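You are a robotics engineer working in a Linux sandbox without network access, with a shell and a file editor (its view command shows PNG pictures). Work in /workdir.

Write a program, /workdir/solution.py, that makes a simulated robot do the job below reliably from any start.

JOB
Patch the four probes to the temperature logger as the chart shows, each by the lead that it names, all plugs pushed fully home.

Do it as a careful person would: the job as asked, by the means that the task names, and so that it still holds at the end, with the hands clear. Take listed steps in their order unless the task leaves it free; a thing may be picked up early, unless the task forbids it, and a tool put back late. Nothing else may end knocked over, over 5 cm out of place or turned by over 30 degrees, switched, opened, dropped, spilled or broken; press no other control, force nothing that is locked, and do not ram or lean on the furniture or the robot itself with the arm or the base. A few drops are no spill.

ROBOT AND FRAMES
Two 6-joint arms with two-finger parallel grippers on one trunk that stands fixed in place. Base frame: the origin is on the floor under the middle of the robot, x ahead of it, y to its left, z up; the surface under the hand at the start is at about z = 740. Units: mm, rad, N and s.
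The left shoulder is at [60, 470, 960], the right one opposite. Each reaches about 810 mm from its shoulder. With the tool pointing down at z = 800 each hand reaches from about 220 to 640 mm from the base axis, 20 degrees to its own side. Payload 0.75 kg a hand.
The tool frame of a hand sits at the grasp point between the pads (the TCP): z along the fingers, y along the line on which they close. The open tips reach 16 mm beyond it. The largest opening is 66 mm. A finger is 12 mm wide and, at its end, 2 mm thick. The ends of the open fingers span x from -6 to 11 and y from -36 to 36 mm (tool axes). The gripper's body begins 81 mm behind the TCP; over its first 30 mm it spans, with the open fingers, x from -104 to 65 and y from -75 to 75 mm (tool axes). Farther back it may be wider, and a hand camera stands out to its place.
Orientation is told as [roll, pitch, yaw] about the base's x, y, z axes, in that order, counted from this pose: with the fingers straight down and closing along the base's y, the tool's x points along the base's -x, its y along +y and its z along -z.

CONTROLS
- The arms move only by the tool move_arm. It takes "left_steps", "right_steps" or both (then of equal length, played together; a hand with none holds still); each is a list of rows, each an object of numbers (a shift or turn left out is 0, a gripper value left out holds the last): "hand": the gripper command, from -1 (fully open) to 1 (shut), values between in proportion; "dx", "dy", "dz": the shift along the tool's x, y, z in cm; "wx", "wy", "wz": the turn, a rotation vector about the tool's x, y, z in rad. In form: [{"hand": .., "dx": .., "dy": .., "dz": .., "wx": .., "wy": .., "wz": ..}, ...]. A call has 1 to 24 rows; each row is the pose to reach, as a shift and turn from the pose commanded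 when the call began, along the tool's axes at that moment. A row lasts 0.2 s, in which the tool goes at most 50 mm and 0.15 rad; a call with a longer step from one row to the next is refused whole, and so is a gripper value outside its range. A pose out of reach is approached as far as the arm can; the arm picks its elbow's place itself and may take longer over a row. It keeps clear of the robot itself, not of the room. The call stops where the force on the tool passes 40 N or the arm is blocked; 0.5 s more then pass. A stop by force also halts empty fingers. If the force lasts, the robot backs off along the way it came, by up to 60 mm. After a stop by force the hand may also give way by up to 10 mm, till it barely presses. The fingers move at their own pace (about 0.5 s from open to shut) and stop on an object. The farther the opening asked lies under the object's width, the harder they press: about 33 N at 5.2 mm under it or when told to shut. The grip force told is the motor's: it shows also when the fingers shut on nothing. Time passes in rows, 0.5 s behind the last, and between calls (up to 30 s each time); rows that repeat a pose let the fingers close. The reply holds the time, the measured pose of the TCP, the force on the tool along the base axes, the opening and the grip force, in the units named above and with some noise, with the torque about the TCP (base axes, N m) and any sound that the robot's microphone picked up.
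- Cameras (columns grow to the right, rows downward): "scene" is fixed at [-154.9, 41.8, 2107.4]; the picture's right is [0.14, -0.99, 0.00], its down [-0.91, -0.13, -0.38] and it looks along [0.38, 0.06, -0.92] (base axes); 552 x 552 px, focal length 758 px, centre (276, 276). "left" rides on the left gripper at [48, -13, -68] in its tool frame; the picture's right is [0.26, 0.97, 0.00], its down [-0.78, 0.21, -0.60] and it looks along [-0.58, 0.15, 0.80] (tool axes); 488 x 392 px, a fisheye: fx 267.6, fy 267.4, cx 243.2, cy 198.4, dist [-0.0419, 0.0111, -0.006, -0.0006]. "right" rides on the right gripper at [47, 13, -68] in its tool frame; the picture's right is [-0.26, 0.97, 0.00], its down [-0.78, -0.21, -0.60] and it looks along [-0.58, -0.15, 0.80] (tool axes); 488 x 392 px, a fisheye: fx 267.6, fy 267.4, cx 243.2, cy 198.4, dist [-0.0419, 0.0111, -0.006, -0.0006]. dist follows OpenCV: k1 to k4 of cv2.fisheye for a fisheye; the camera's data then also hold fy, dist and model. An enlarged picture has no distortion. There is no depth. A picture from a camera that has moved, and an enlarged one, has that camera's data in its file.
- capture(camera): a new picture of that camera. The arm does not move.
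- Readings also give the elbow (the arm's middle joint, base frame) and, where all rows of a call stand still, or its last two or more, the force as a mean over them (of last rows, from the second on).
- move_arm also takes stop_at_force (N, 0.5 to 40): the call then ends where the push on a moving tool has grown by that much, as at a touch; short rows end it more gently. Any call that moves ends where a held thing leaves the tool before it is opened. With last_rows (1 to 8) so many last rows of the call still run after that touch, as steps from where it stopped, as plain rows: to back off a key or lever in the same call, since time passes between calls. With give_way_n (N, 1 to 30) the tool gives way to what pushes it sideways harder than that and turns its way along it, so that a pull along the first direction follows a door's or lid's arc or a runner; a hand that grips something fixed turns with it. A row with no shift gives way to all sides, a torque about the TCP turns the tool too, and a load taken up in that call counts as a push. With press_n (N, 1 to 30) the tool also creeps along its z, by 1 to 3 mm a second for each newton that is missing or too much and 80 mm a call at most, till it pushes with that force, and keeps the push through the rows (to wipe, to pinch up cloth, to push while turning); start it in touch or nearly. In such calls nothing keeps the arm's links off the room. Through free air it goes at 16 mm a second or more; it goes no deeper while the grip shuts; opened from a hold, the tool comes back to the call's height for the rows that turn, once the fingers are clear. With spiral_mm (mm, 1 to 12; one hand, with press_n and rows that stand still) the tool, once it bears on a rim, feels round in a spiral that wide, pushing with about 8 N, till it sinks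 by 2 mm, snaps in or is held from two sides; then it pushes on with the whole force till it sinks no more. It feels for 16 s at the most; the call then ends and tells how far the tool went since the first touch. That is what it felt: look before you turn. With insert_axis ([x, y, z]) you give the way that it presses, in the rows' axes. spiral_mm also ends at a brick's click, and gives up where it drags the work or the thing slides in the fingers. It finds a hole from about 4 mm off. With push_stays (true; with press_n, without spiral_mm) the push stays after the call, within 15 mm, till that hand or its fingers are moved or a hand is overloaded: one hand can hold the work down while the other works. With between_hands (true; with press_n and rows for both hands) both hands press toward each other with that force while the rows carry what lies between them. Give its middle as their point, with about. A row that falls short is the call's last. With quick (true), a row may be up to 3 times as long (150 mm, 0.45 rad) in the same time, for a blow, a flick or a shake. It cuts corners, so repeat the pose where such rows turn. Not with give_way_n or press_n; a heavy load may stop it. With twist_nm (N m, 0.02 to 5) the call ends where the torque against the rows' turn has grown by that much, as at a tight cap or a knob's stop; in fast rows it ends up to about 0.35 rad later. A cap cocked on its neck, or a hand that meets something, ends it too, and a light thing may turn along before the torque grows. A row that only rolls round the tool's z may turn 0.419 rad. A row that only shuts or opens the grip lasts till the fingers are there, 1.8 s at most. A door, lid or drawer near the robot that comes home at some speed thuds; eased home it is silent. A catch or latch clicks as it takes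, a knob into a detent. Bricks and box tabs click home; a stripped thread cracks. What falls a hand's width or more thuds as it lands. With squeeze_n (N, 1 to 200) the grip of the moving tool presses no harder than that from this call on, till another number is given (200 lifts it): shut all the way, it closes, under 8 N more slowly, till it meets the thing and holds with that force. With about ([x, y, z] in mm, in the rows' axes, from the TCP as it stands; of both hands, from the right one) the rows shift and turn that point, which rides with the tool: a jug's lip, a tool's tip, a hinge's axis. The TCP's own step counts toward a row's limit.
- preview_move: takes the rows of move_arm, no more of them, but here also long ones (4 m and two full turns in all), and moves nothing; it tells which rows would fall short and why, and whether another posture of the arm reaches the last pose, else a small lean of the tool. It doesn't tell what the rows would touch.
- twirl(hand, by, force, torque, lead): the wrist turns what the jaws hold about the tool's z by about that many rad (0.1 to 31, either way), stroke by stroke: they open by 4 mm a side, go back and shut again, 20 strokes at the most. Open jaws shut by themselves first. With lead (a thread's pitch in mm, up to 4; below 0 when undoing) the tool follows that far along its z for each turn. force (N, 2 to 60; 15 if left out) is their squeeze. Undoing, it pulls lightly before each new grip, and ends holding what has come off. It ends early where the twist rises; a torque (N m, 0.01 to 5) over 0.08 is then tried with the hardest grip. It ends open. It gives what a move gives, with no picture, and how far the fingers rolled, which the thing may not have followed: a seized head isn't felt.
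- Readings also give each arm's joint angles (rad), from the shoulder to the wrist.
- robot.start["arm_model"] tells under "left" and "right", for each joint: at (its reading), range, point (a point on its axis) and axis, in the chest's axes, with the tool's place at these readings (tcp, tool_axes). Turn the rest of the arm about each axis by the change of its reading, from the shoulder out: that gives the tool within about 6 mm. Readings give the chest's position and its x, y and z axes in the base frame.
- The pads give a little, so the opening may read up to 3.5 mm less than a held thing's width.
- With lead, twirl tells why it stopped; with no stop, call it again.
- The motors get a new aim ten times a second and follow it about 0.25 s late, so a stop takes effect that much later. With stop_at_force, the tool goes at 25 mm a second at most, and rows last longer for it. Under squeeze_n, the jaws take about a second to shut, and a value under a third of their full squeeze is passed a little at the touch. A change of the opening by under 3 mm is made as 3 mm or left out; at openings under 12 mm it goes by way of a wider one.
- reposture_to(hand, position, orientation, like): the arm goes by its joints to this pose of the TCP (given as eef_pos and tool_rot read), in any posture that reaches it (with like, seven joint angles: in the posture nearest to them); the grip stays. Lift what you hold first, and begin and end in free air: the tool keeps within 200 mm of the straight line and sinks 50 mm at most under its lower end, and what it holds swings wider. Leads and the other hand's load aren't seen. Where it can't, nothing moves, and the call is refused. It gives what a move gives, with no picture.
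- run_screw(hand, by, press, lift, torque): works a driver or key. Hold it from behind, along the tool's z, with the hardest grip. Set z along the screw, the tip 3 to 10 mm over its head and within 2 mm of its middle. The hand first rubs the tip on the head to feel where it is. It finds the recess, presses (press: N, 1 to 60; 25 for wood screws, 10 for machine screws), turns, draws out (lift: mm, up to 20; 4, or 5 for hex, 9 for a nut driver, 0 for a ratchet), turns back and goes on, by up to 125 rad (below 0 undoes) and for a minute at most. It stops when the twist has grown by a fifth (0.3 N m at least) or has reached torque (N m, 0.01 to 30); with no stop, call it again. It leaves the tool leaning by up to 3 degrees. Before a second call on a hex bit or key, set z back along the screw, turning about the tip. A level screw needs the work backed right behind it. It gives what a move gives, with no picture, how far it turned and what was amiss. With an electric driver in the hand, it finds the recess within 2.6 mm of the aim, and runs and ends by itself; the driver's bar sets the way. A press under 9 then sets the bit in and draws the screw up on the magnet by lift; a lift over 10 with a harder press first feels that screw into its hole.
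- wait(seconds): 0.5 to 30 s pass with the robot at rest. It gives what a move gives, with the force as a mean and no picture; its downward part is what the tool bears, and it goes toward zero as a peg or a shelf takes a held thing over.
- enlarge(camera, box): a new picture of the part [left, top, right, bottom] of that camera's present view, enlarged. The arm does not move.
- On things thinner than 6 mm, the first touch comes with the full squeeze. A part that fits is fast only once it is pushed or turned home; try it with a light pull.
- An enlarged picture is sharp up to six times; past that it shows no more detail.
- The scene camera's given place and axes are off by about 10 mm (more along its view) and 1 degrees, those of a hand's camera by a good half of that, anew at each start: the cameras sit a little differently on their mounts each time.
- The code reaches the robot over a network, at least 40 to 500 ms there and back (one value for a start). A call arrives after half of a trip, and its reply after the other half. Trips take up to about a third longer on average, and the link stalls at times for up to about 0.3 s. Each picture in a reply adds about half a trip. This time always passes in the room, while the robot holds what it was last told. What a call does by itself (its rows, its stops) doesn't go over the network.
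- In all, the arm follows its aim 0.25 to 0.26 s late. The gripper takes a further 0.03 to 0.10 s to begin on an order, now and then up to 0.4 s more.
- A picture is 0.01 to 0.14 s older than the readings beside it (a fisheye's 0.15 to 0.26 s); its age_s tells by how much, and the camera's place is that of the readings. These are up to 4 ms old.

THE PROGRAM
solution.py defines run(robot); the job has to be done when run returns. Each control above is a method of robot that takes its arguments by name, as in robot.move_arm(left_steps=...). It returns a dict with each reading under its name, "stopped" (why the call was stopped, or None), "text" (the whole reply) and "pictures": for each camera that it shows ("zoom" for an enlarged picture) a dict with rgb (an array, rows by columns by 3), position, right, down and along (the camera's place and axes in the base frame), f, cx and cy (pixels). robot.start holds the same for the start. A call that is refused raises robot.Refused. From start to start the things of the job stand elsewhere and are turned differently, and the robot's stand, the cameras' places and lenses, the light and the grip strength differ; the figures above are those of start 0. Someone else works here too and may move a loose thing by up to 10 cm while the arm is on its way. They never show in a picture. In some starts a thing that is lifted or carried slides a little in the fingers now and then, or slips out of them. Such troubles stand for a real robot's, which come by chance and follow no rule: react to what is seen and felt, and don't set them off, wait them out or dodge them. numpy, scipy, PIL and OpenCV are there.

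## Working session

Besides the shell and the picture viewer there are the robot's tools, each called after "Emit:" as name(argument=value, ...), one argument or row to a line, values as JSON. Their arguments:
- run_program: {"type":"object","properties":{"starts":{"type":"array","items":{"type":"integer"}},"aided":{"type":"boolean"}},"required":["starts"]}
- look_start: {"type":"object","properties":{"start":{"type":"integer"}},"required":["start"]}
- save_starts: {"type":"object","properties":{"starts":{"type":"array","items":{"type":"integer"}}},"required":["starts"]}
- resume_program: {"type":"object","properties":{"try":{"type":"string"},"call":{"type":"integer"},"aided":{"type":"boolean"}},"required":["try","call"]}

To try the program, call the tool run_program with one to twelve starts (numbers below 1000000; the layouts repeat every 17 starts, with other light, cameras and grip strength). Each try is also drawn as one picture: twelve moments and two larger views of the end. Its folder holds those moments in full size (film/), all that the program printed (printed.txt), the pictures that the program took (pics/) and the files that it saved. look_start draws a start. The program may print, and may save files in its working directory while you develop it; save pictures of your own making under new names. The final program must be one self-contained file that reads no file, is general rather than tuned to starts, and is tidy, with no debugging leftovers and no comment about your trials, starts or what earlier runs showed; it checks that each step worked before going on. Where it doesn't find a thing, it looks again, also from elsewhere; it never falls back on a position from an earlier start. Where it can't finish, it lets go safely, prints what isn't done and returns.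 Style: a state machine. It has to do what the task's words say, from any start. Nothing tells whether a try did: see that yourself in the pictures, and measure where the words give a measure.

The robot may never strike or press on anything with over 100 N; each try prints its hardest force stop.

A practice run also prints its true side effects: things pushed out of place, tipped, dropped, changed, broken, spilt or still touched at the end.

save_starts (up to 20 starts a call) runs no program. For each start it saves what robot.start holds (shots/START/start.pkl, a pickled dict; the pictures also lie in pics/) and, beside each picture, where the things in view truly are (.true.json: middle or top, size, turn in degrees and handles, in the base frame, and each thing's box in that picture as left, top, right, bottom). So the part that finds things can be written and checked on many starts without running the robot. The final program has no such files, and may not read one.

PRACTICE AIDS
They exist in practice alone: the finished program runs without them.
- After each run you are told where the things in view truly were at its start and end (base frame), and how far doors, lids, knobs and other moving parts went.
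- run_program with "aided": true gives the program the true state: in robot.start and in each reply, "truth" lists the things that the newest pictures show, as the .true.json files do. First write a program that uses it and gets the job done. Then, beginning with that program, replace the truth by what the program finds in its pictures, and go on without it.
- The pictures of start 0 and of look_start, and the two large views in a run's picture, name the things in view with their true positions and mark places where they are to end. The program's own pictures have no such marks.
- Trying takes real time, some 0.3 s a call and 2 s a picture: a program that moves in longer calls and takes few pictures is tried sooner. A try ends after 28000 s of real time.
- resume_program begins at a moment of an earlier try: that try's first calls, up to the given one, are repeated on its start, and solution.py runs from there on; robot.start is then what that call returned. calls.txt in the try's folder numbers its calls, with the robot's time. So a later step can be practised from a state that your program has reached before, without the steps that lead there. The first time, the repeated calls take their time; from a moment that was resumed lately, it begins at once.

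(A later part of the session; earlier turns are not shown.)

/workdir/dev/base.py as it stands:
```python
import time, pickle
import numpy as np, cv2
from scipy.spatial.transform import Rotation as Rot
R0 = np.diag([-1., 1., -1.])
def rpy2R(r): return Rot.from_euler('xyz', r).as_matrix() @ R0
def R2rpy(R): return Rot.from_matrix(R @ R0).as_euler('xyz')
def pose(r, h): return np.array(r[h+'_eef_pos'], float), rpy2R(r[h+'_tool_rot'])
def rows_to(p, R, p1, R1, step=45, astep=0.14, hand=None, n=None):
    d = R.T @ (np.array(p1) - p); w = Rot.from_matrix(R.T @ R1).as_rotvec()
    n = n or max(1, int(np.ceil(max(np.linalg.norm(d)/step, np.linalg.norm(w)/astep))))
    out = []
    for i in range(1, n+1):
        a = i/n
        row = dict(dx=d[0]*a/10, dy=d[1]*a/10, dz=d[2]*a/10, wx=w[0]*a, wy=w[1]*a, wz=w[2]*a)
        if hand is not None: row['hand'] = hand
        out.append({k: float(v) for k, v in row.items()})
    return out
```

Emit:
run_program(
  starts=[0],
  aided=true,
)

```text
start 0: the program ran to its end; ended at 10 s after 12 calls; force stops 0; side effects: none; picture: runs/003_start0/film.png
truly, at the start (base frame, mm): yellow lead middle [466.0, 97.0, 744.0]; yellow plug middle [449.0, 367.0, 747.0], turned -80.0 degrees; yellow plug middle [476.0, -172.0, 747.0], turned 49.0 degrees; red lead middle [267.0, 88.0, 743.0]; red plug middle [263.0, 357.0, 747.0], turned -158.0 degrees; red plug middle [272.0, -182.0, 747.0], turned -133.0 degrees; blue lead middle [453.0, 17.0, 743.0]; blue plug middle [475.0, 284.0, 747.0], turned -24.0 degrees; blue plug middle [432.0, -250.0, 747.0], turned -84.0 degrees; green lead middle [358.0, 237.0, 743.0]; green plug middle [396.0, 504.0, 747.0], turned -116.0 degrees; green plug middle [321.0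, -30.0, 747.0], turned -84.0 degrees
truly, at the end (base frame, mm): yellow lead middle [466.0, 97.0, 744.0]; yellow plug middle [449.0, 367.0, 747.0], turned -80.0 degrees; yellow plug middle [476.0, -172.0, 747.0], turned 49.0 degrees; red lead middle [267.0, 88.0, 743.0]; red plug middle [263.0, 357.0, 747.0], turned -158.0 degrees; red plug middle [272.0, -182.0, 747.0], turned -133.0 degrees; blue lead middle [453.0, 17.0, 743.0]; blue plug middle [475.0, 284.0, 747.0], turned -24.0 degrees; blue plug middle [432.0, -250.0, 747.0], turned -84.0 degrees; green lead middle [358.0, 237.0, 743.0]; green plug middle [396.0, 504.0, 747.0], turned -116.0 degrees; green plug middle [321.0, -30.0, 747.0], turned -84.0 degrees; patch chart middle [730.0, 271.0, 903.0], turned -83.0 degrees
 3.45 times; it has an f, cx and cy of its own {'position': array([-154.9,   41.8, 2107.4]), 'right': array([ 0.1432, -0.9897,  0.    ]), 'down': array([-0.9137, -0.1322, -0.3844]), 'along': array([ 0.3804,  0.0551, -0.9232]), 'f': 2616.1, 'cx': 503.7, 'cy': 521.0, 'age_s': 0.085, 'rgb': (552, 552, 3)}
--- go left [380, 270, 880] [0, -0.5, 0] 0.42768096923828125 []
t: 6.8
left_eef_pos: [374.8, 275.8, 878.5]
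left_tool_rot: [0.012, -0.492, -0.007]
left_ft_force: [-2.6, 3.6, -0.5]
left_torque: [0.11, 0.03, -0.02]
left_finger_gap: 66.0
left_grasp_force: 0.0
left_joint angles: [0.726, 0.045, 0.0, 2.265, -0.656, 0.553, 1.239]
left_elbow: [114.9, 421.1, 1257.0]
right_eef_pos: [298.3, -479.0, 999.7]
right_tool_rot: [0.014, 0.005, -0.003]
right_ft_force: [3.9, 0.9, 1.6]
right_torque: [-0.07, 0.04, -0.05]
right_finger_gap: 66.0
right_grasp_force: 0.0
right_joint angles: [-0.051, -0.372, 0.0, 2.15, 0.014, 1.37, -0.051]
right_elbow: [6.0, -467.1, 1261.1]
left joints allow a turn about the tool's z of: [4.363, -1.745]
chest position: [-0.0, 0.2, 960.0]
chest axes: [[1.0, 0.0, 0.0], [0.0, 1.0, 0.0], [0.0, 0.0, 1.0]]
{'position': array([301.1, 262.8, 914.6]), 'right': array([-0.2242,  0.9682, -0.111 ]), 'down': array([0.396 , 0.1946, 0.8974]), 'along': array([ 0.8905,  0.1573, -0.427 ]), 'f': 460.1, 'cx': 251.5, 'cy': 295.7, 'age_s': 0.196, 'rgb': (488, 488, 3)}
--- go right [370, -60, 880] [0, -0.5, 0] 0.6805479526519775 []
t: 9.7
left_eef_pos: [377.0, 274.4, 879.0]
left_tool_rot: [0.012, -0.51, -0.003]
left_ft_force: [-1.4, 2.2, 0.9]
left_torque: [0.08, 0.06, 0.03]
left_finger_gap: 66.0
left_grasp_force: 0.2
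left_joint angles: [0.733, 0.051, 0.0, 2.264, -0.691, 0.55, 1.278]
left_elbow: [116.1, 419.8, 1257.1]
right_eef_pos: [369.3, -65.2, 877.5]
right_tool_rot: [-0.016, -0.501, 0.009]
right_ft_force: [-3.1, -6.2, 0.7]
right_torque: [0.03, 0.06, 0.03]
right_finger_gap: 66.0
right_grasp_force: 0.1
right_joint angles: [1.087, 0.497, 0.0, 1.569, -0.571, 0.922, 1.398]
right_elbow: [151.0, -297.2, 1195.0]
right joints allow a turn about the tool's z of: [1.571, -4.363]
chest position: [-0.0, 0.2, 960.0]
chest axes: [[1.0, 0.0, 0.0], [0.0, 1.0, 0.0], [0.0, 0.0, 1.0]]
right hand would fall short: row 1 (row 1: joint 2 at its end (1 is at the shoulder); short by 50.0 mm and 0.0 rad; no clear posture reaches the last pose from here; it does with the tool turned by [0.454, 0.0, 0.262] rad about the base axes) ['stopped', 'text', 'right hand would fall short', 'truth', 'pictures']
```

```bash
cd /workdir/runs/003_start0; ls -R . | head -60; head -c 5000 printed.txt; cat calls.txt
```

```text
.:
calls.txt
film
film.png
pics
printed.txt
solution.py

./film:
00_0s.png
01_0s.png
02_4s.png
03_4s.png
04_4s.png
05_4s.png
06_10s.png
07_10s.png
08_10s.png
09_10s.png
10_10s.png
11_10s.png

./pics:
000_left.json
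000_left.png
000_right.json
000_right.png
000_scene.json
000_scene.png
003_scene.json
003_scene.png
004_zoom.json
004_zoom.png
005_zoom.json
005_zoom.png
007_left.json
007_left.png
008_zoom.json
008_zoom.png
011_right.json
011_right.png
012_zoom.json
012_zoom.png
['stopped', 'text', 't', 'left_eef_pos', 'left_tool_rot', 'left_ft_force', 'left_torque', 'left_finger_gap', 'left_grasp_force', 'left_joint angles', 'left_elbow', 'right_eef_pos', 'right_tool_rot', 'right_ft_force', 'right_torque', 'right_finger_gap', 'right_grasp_force', 'right_joint angles', 'right_elbow', 'chest position', 'chest axes', 'truth', 'pictures', 'arm_model'] ['Refused', 'start']
/workdir/runs/003_start0 ['.link', 'solution.py', 'printed.txt', 'pics'] True 3.13.15 (main, Aug  5 2026, 12:25:43) [GCC 15.3.0] 2
--- go left [300, 480, 1000] [0, 0, 0] 0.5380949974060059 []
t: 1.8
left_eef_pos: [302.1, 478.0, 1000.0]
left_tool_rot: [-0.012, 0.002, 0.003]
left_ft_force: [5.3, -0.6, 1.6]
left_torque: [0.02, 0.05, 0.07]
left_finger_gap: 66.0
left_grasp_force: 0.0
left_joint angles: [-0.044, -0.361, 0.0, 2.142, 0.012, 1.367, -0.042]
left_elbow: [9.9, 467.9, 1262.0]
right_eef_pos: [342.8, -79.3, 1025.8]
right_tool_rot: [-0.019, 0.014, 0.005]
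right_ft_force: [-0.6, -1.4, -1.5]
right_torque: [0.06, 0.01, -0.01]
right_finger_gap: 66.0
right_grasp_force: 0.1
right_joint angles: [0.944, 0.468, 0.0, 1.023, 0.0, 1.677, 0.937]
right_elbow: [170.1, -318.2, 1201.0]
left joints allow a turn about the tool's z of: [2.967, -2.967]
chest position: [-0.0, 0.2, 960.0]
chest axes: [[1.0, 0.0, 0.0], [0.0, 1.0, 0.0], [0.0, 0.0, 1.0]]
--- go right [300, -480, 1000] [0, 0, 0] 0.6081879138946533 []
t: 4.2
left_eef_pos: [301.7, 478.0, 998.9]
left_tool_rot: [-0.012, 0.003, 0.003]
left_ft_force: [4.6, -1.0, 2.1]
left_torque: [0.02, 0.04, 0.06]
left_finger_gap: 66.0
left_grasp_force: 0.1
left_joint angles: [-0.044, -0.363, 0.0, 2.145, 0.012, 1.365, -0.044]
left_elbow: [9.0, 468.0, 1262.0]
right_eef_pos: [298.8, -478.9, 1000.0]
right_tool_rot: [0.012, 0.005, -0.003]
right_ft_force: [5.3, -0.7, 2.0]
right_torque: [-0.04, 0.05, -0.04]
right_finger_gap: 66.0
right_grasp_force: 0.1
right_joint angles: [-0.049, -0.372, 0.0, 2.149, 0.012, 1.37, -0.047]
right_elbow: [7.1, -467.0, 1261.3]
right joints allow a turn about the tool's z of: [2.967, -2.967]
chest position: [-0.0, 0.2, 960.0]
chest axes: [[1.0, 0.0, 0.0], [0.0, 1.0, 0.0], [0.0, 0.0, 1.0]]
0.3887522220611572 taken ['stopped', 'text', 'taken', 'truth', 'pictures']
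0.35767316818237305 3.45 times; it has an f, cx and cy of its own {'position': array([-154.9,   41.8, 2107.4]), 'right': array([ 0.1432, -0.9897,  0.    ]), 'down': array([-0.9137, -0.1322, -0.3844]), 'along': array([ 0.3804,  0.0551, -0.9232]), 'f': 2616.1, 'cx': 503.7, 'cy': 521.0, 'age_s': 0.085, 'rgb': (552, 552, 3)}
--- go left [380, 270, 880] [0, -0.5, 0] 0.42768096923828125 []
t: 6.8
left_eef_pos: [374.8, 275.8, 878.5]
left_tool_rot: [0.012, -0.492, -0.007]
left_ft_force: [-2.6, 3.6, -0.5]
left_torque: [0.11, 0.03, -0.02]
left_finger_gap: 66.0
left_grasp_force: 0.0
left_joint angles: [0.726, 0.045, 0.0, 2.265, -0.656, 0.553, 1.239]
left_elbow: [114.9, 421.1, 1257.0]
right_eef_pos: [298.3, -479.0, 999.7]
right_tool_rot: [0.014, 0.005, -0.003]
right_ft_force: [3.9, 0.9, 1.6]
right_torque: [-0.07, 0.04, -0.05]
right_finger_gap: 66.0
right_grasp_force: 0.0
right_joint angles: [-0.051, -0.372, 0.0, 2.15, 0.014, 1.37, -0.051]
right_elbow: [6.0, -467.1, 1261.1]
left joints allow a turn about the tool's z of: [4.363, -1.745]
chest position: [-0.0, 0.2, 960.0]
chest axes: [[1.0, 0.0, 0.0], [0.0, 1.0, 0.0], [0.0, 0.0, 1.0]]
{'position': array([301.1, 262.8, 914.6]), 'right': array([-0.2242,  0.9682, -0.111 ]), 'down': array([0.396 , 0.1946, 0.8974]), 'along': array([ 0.8905,  0.1573, -0.427 ]), 'f': 460.1, 'cx': 251.5, 'cy': 295.7, 'age_s': 0.196, 'rgb': (488, 488, 3)}
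--- go right [370, -60, 880] [0, -0.5, 0] 0.6805479526519775 []
t: 9.7
left_eef_pos: [377.0, 274.4, 879.0]
left_tool_rot: [0.012, -0.51, -0.003]
left_ft_force: [-1.4, 2.2, 0.9]
left_torque: [0.08, 0.06, 0.03]
left_finger_gap: 66.0
left_grasp_force: 0.2
left_joint angles: [0.733, 0.051, 0.0, 2.264, -0.691, 0.55, 1.278]
left_elbow: [116.1, 419.8, 1257.1]
right_eef_pos: [369.3, -65.2, 877.5]
right_tool_rot: [-0.016, -0.501, 0.009]
right_ft_force: [-3.1, -6.2, 0.7]
right_torque: [0.03, 0.06, 0.03]
right_finger_gap: 66.0
right_grasp_force: 0.1
right_joint angles: [1.087, 0.497, 0.0, 1.569, -0.571, 0.922, 1.398]
right_elbow: [151.0, -297.2, 1195.0]
right joints allow a turn about the tool's z of: [1.571, -4.363]
chest position: [-0.0, 0.2, 960.0]
chest axes: [[1.0, 0.0, 0.0], [0.0, 1.0, 0.0], [0.0, 0.0, 1.0]]
right hand would fall short: row 1 (row 1: joint 2 at its end (1 is at the shoulder); short by 50.0 mm and 0.0 rad; no clear posture reaches the last pose from here; it does with the tool turned by [0.454, 0.0, 0.262] rad about the base axes) ['stopped', 'text', 'right hand would fall short', 'truth', 'pictures']
1 1.8 s move_arm
2 4.2 s move_arm
3 4.3 s capture
4 4.5 s enlarge
5 4.9 s enlarge
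6 6.8 s move_arm
7 6.8 s capture
8 7.0 s enlarge
9 9.7 s move_arm
10 9.8 s capture
11 9.9 s enlarge
12 10.1 s preview_move
```

```bash
cd /workdir; cat > dev/mont.py <<'EOF'
import sys, cv2, numpy as np
def mont(files, out, cols=3, scale=1.0, label=True):
    ims=[]
    for f in files:
        im=cv2.imread(f) if isinstance(f,str) else f.copy()
        if scale!=1: im=cv2.resize(im,None,fx=scale,fy=scale,interpolation=cv2.INTER_CUBIC if scale>1 else cv2.INTER_AREA)
        if label and isinstance(f,str): cv2.putText(im,f.split('/')[-1][:-4],(3,14),0,0.5,(255,0,255),1)
        ims.append(im)
    H=max(i.shape[0] for i in ims); W=max(i.shape[1] for i in ims)
    rows=(len(ims)+cols-1)//cols
    M=np.zeros((rows*H,min(cols,len(ims))*W,3),np.uint8)
    for k,im in enumerate(ims):
        M[k//cols*H:k//cols*H+im.shape[0],k%cols*W:k%cols*W+im.shape[1]]=im
    cv2.imwrite(out,M)
if __name__=='__main__':
    mont(sys.argv[3:], '/workdir/v.png', int(sys.argv[1]), float(sys.argv[2]))
EOF
python3 dev/mont.py 4 1 runs/003_start0/pics/{003_scene,004_zoom,005_zoom,007_left,008_zoom,011_right,012_zoom}.png; rm m?.png
```

```text
(no output)
```

View /workdir/v.png

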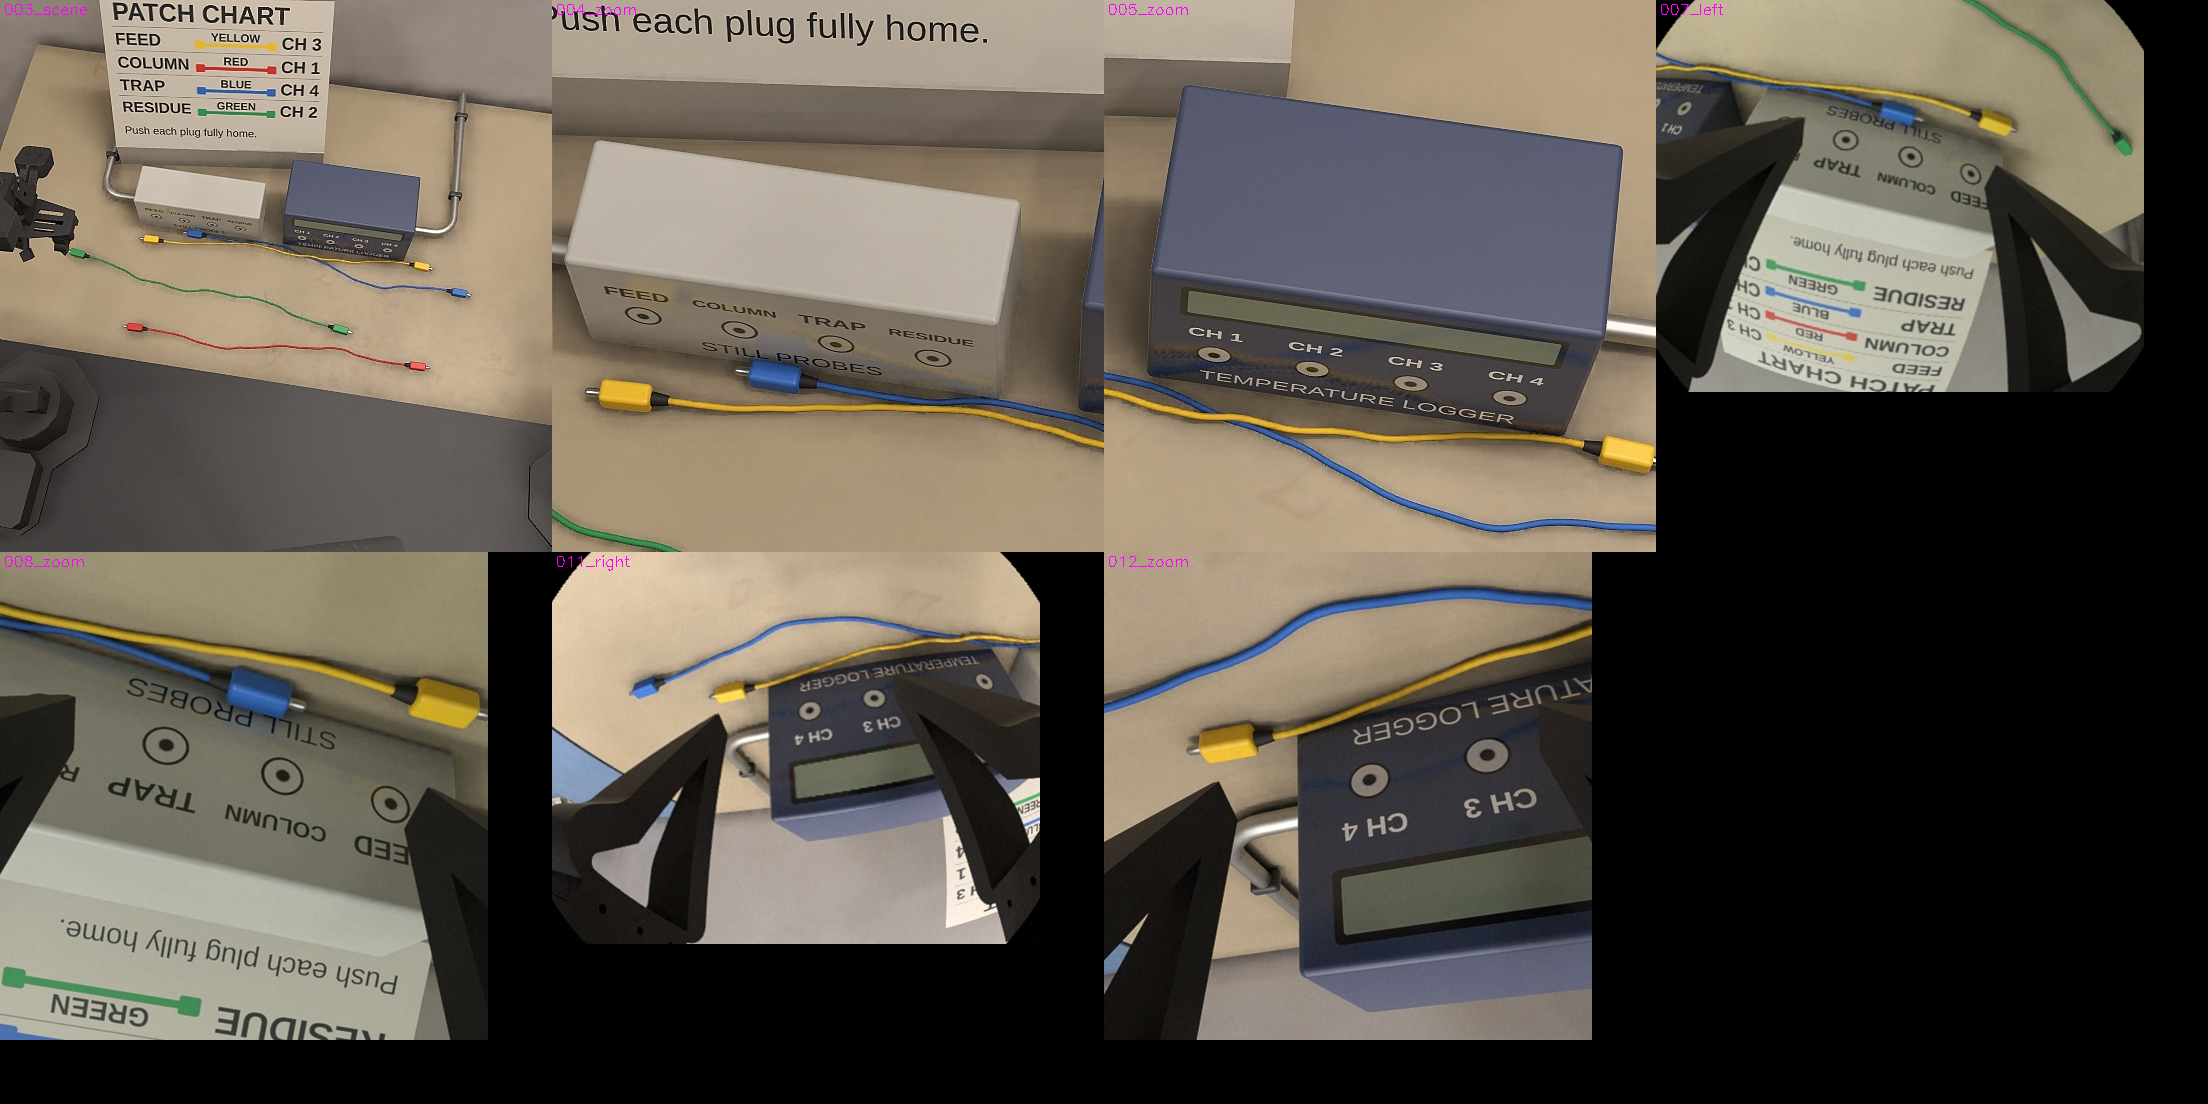

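```bash
cd /workdir; cat > dev/logger.py <<'EOF'
import pickle
class Logged:
    """dev-only wrapper: records every call and reply"""
    def __init__(self, robot):
        self._r = robot; self.Refused = robot.Refused; self.start = robot.start
        self.f = open('log.pkl', 'wb'); self.n = 0; self._dump('start', {}, robot.start)
    def _dump(self, name, kw, r):
        r = dict(r); r['pictures'] = {c: {k: v for k, v in p.items() if k != 'rgb'} for c, p in r.get('pictures', {}).items()}
        pickle.dump((self.n, name, kw, r), self.f); self.f.flush()
    def note(self, tag, data):
        pickle.dump((self.n, 'note', tag, data), self.f); self.f.flush()
    def __getattr__(self, name):
        fn = getattr(self._r, name)
        def call(**kw):
            r = fn(**kw); self.n += 1; self._dump(name, kw, r); return r
        return call
def load(run):
    out = []
    with open(f'{run}/log.pkl', 'rb') as f:
        while True:
            try: out.append(pickle.load(f))
            except EOFError: return out
EOF
cat dev/base.py > solution.py; cat >> solution.py <<'EOF'
import sys; sys.path.insert(0,'/workdir/dev')
from logger import Logged
def run(robot):
    robot = Logged(robot)
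    r = robot.start
    cmd = {h: pose(r, h) for h in ('left','right')}
    def show(tag,h):
        p,R=pose(r,h); pc,Rc=cmd[h]
        print(tag, r['t'], 'err', np.round(p-pc,1), np.round(Rot.from_matrix(R@Rc.T).as_rotvec(),3), 'F', r[h+'_ft_force'], 'q', r[h+'_joint angles'], r[h+'_finger_gap'])
    def go(h, p1, rpy, hand=None, n=None, **kw):
        nonlocal r
        p, R = cmd[h]
        r = robot.move_arm(**{h+'_steps': rows_to(p, R, p1, rpy2R(rpy), hand=hand, n=n)}, **kw)
        cmd[h] = (np.array(p1,float), rpy2R(rpy)); show(f'go {p1} {rpy}', h)
    def wait(h, s):
        nonlocal r
        r = robot.wait(seconds=s); show('   wait', h)
    go('left', [300, 480, 1000], [0, 0, 0])
    for k in range(3): wait('left', 0.5)
    wait('left', 3)
    go('right', [300, -480, 1000], [0, 0, 0])
    robot.capture(camera='scene')
    for h in ('left','right'):
        for g in (-1,-0.5,0,0.3,0.6,1):
            go(h, cmd[h][0], [0,0,0], hand=g, n=1)
            robot.capture(camera=h)
            robot.enlarge(camera=h, box=[130, 70, 360, 250])
    h='left'
    go(h, [400, 300, 800], [0, -0.3, 0], hand=-1)
    for k in range(3): wait(h, 0.5)
    wait(h, 3)
    for ax in range(3):
        for d in (1,2,3,4,5,4,3,2,1,0,-1,-2,-3,0):
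            p=[400,300,800]; p[ax]+=d
            go(h, p, [0,-0.3,0]); wait(h,1)
EOF
```

```text
(no output)
```

Emit:
run_program(
  starts=[0],
  aided=true,
)

```text
start 0: the program ran to its end; ended at 137 s after 132 calls; force stops 0; side effects: none; picture: runs/004_start0/film.png
truly, at the start (base frame, mm): yellow lead middle [466.0, 97.0, 744.0]; yellow plug middle [449.0, 367.0, 747.0], turned -80.0 degrees; yellow plug middle [476.0, -172.0, 747.0], turned 49.0 degrees; red lead middle [267.0, 88.0, 743.0]; red plug middle [263.0, 357.0, 747.0], turned -158.0 degrees; red plug middle [272.0, -182.0, 747.0], turned -133.0 degrees; blue lead middle [453.0, 17.0, 743.0]; blue plug middle [475.0, 284.0, 747.0], turned -24.0 degrees; blue plug middle [432.0, -250.0, 747.0], turned -84.0 degrees; green lead middle [358.0, 237.0, 743.0]; green plug middle [396.0, 504.0, 747.0], turned -116.0 degrees; green plug middle [321.0, -30.0, 747.0], turned -84.0 degrees
truly, at the end (base frame, mm): yellow lead middle [466.0, 97.0, 744.0]; yellow plug middle [449.0, 367.0, 747.0], turned -80.0 degrees; yellow plug middle [476.0, -172.0, 747.0], turned 49.0 degrees; red lead middle [267.0, 88.0, 743.0]; red plug middle [263.0, 357.0, 747.0], turned -158.0 degrees; red plug middle [272.0, -182.0, 747.0], turned -133.0 degrees; blue lead middle [453.0, 17.0, 743.0]; blue plug middle [475.0, 284.0, 747.0], turned -24.0 degrees; blue plug middle [432.0, -250.0, 747.0], turned -84.0 degrees; green lead middle [358.0, 237.0, 743.0]; green plug middle [396.0, 504.0, 747.0], turned -116.0 degrees; green plug middle [321.0, -30.0, 747.0], turned -84.0 degrees; patch chart middle [730.0, 271.0, 903.0], turned -83.0 degrees; long roller middle [388.0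, -794.0, 762.0], turned -90.0 degrees; long roller middle [463.0, -794.0, 762.0], turned -90.0 degrees
, 0.297, 0.0, 2.182, -0.358, 0.436, 0.852] 66.0
   wait 117.9 err [-0.8 -1.3 -1.9] [-0.002  0.007 -0.003] F [3.5, -2.3, -3.7] q [0.546, 0.297, 0.0, 2.182, -0.358, 0.436, 0.852] 66.0
go [400, 300, 803] [0, -0.3, 0] 118.7 err [-0.7 -1.4 -0.8] [-0.002  0.007 -0.003] F [2.3, -0.7, -2.1] q [0.545, 0.297, 0.0, 2.182, -0.358, 0.435, 0.852] 66.0
   wait 120.3 err [-0.7 -1.3 -0.7] [-0.002  0.007 -0.003] F [1.9, -0.1, -2.2] q [0.545, 0.297, 0.0, 2.182, -0.358, 0.435, 0.852] 66.0
go [400, 300, 802] [0, -0.3, 0] 121.1 err [ 0.  -1.6  0.4] [-0.004  0.001 -0.006] F [1.5, -0.7, -0.1] q [0.545, 0.297, 0.0, 2.182, -0.363, 0.431, 0.852] 66.0
   wait 122.7 err [ 0.  -1.5  0.4] [-0.004  0.001 -0.006] F [1.5, 0.0, 0.1] q [0.545, 0.295, 0.0, 2.182, -0.363, 0.431, 0.852] 66.0
go [400, 300, 801] [0, -0.3, 0] 123.5 err [ 0.3 -1.5  1.5] [-0.004  0.    -0.006] F [0.8, -0.2, 0.5] q [0.545, 0.295, 0.0, 2.182, -0.367, 0.429, 0.853] 66.0
   wait 125.1 err [ 0.3 -1.5  1.4] [-0.004  0.    -0.006] F [1.0, -0.8, 0.4] q [0.545, 0.295, 0.0, 2.182, -0.367, 0.429, 0.853] 66.0
go [400, 300, 800] [0, -0.3, 0] 126.0 err [ 1.1 -2.2  2.7] [-0.005 -0.004 -0.006] F [-0.6, 1.2, 3.6] q [0.545, 0.295, 0.0, 2.182, -0.37, 0.424, 0.859] 66.0
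   wait 127.6 err [ 1.1 -2.2  2.6] [-0.005 -0.004 -0.006] F [-0.9, -0.6, 3.7] q [0.545, 0.297, 0.0, 2.182, -0.37, 0.424, 0.859] 66.0
go [400, 300, 799] [0, -0.3, 0] 128.4 err [ 1.5 -2.5  3.6] [-0.007 -0.007 -0.007] F [-0.3, 0.3, 3.4] q [0.545, 0.297, 0.0, 2.182, -0.374, 0.421, 0.86] 66.0
   wait 130.0 err [ 1.4 -2.2  2.7] [-0.007 -0.006 -0.   ] F [-1.1, -0.4, 1.4] q [0.545, 0.298, 0.0, 2.182, -0.375, 0.421, 0.869] 66.0
go [400, 300, 798] [0, -0.3, 0] 130.8 err [ 1.3 -2.   3.3] [-0.005 -0.006 -0.001] F [-1.0, 1.0, 2.7] q [0.545, 0.3, 0.0, 2.182, -0.377, 0.421, 0.871] 66.0
   wait 132.4 err [ 1.3 -2.   3.2] [-0.005 -0.006 -0.001] F [-1.0, 1.0, 2.3] q [0.545, 0.3, 0.0, 2.182, -0.377, 0.421, 0.871] 66.0
go [400, 300, 797] [0, -0.3, 0] 133.2 err [ 1.3 -2.   4. ] [-0.007 -0.005 -0.002] F [-0.5, 0.7, 3.2] q [0.545, 0.3, 0.0, 2.182, -0.377, 0.419, 0.871] 66.0
   wait 134.8 err [ 1.2 -1.9  3.6] [-0.005 -0.006 -0.001] F [-0.3, -0.1, 3.3] q [0.545, 0.302, 0.0, 2.183, -0.379, 0.419, 0.873] 66.0
go [400, 300, 800] [0, -0.3, 0] 135.6 err [ 0.2 -1.3  0.1] [-0.004  0.002  0.004] F [-1.6, 0.7, -0.6] q [0.545, 0.302, 0.0, 2.183, -0.374, 0.426, 0.873] 66.0
   wait 137.2 err [ 0.2 -1.4  0.2] [-0.004  0.002  0.004] F [-0.9, 0.2, -1.0] q [0.545, 0.302, 0.0, 2.182, -0.372, 0.426, 0.871] 66.0
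```

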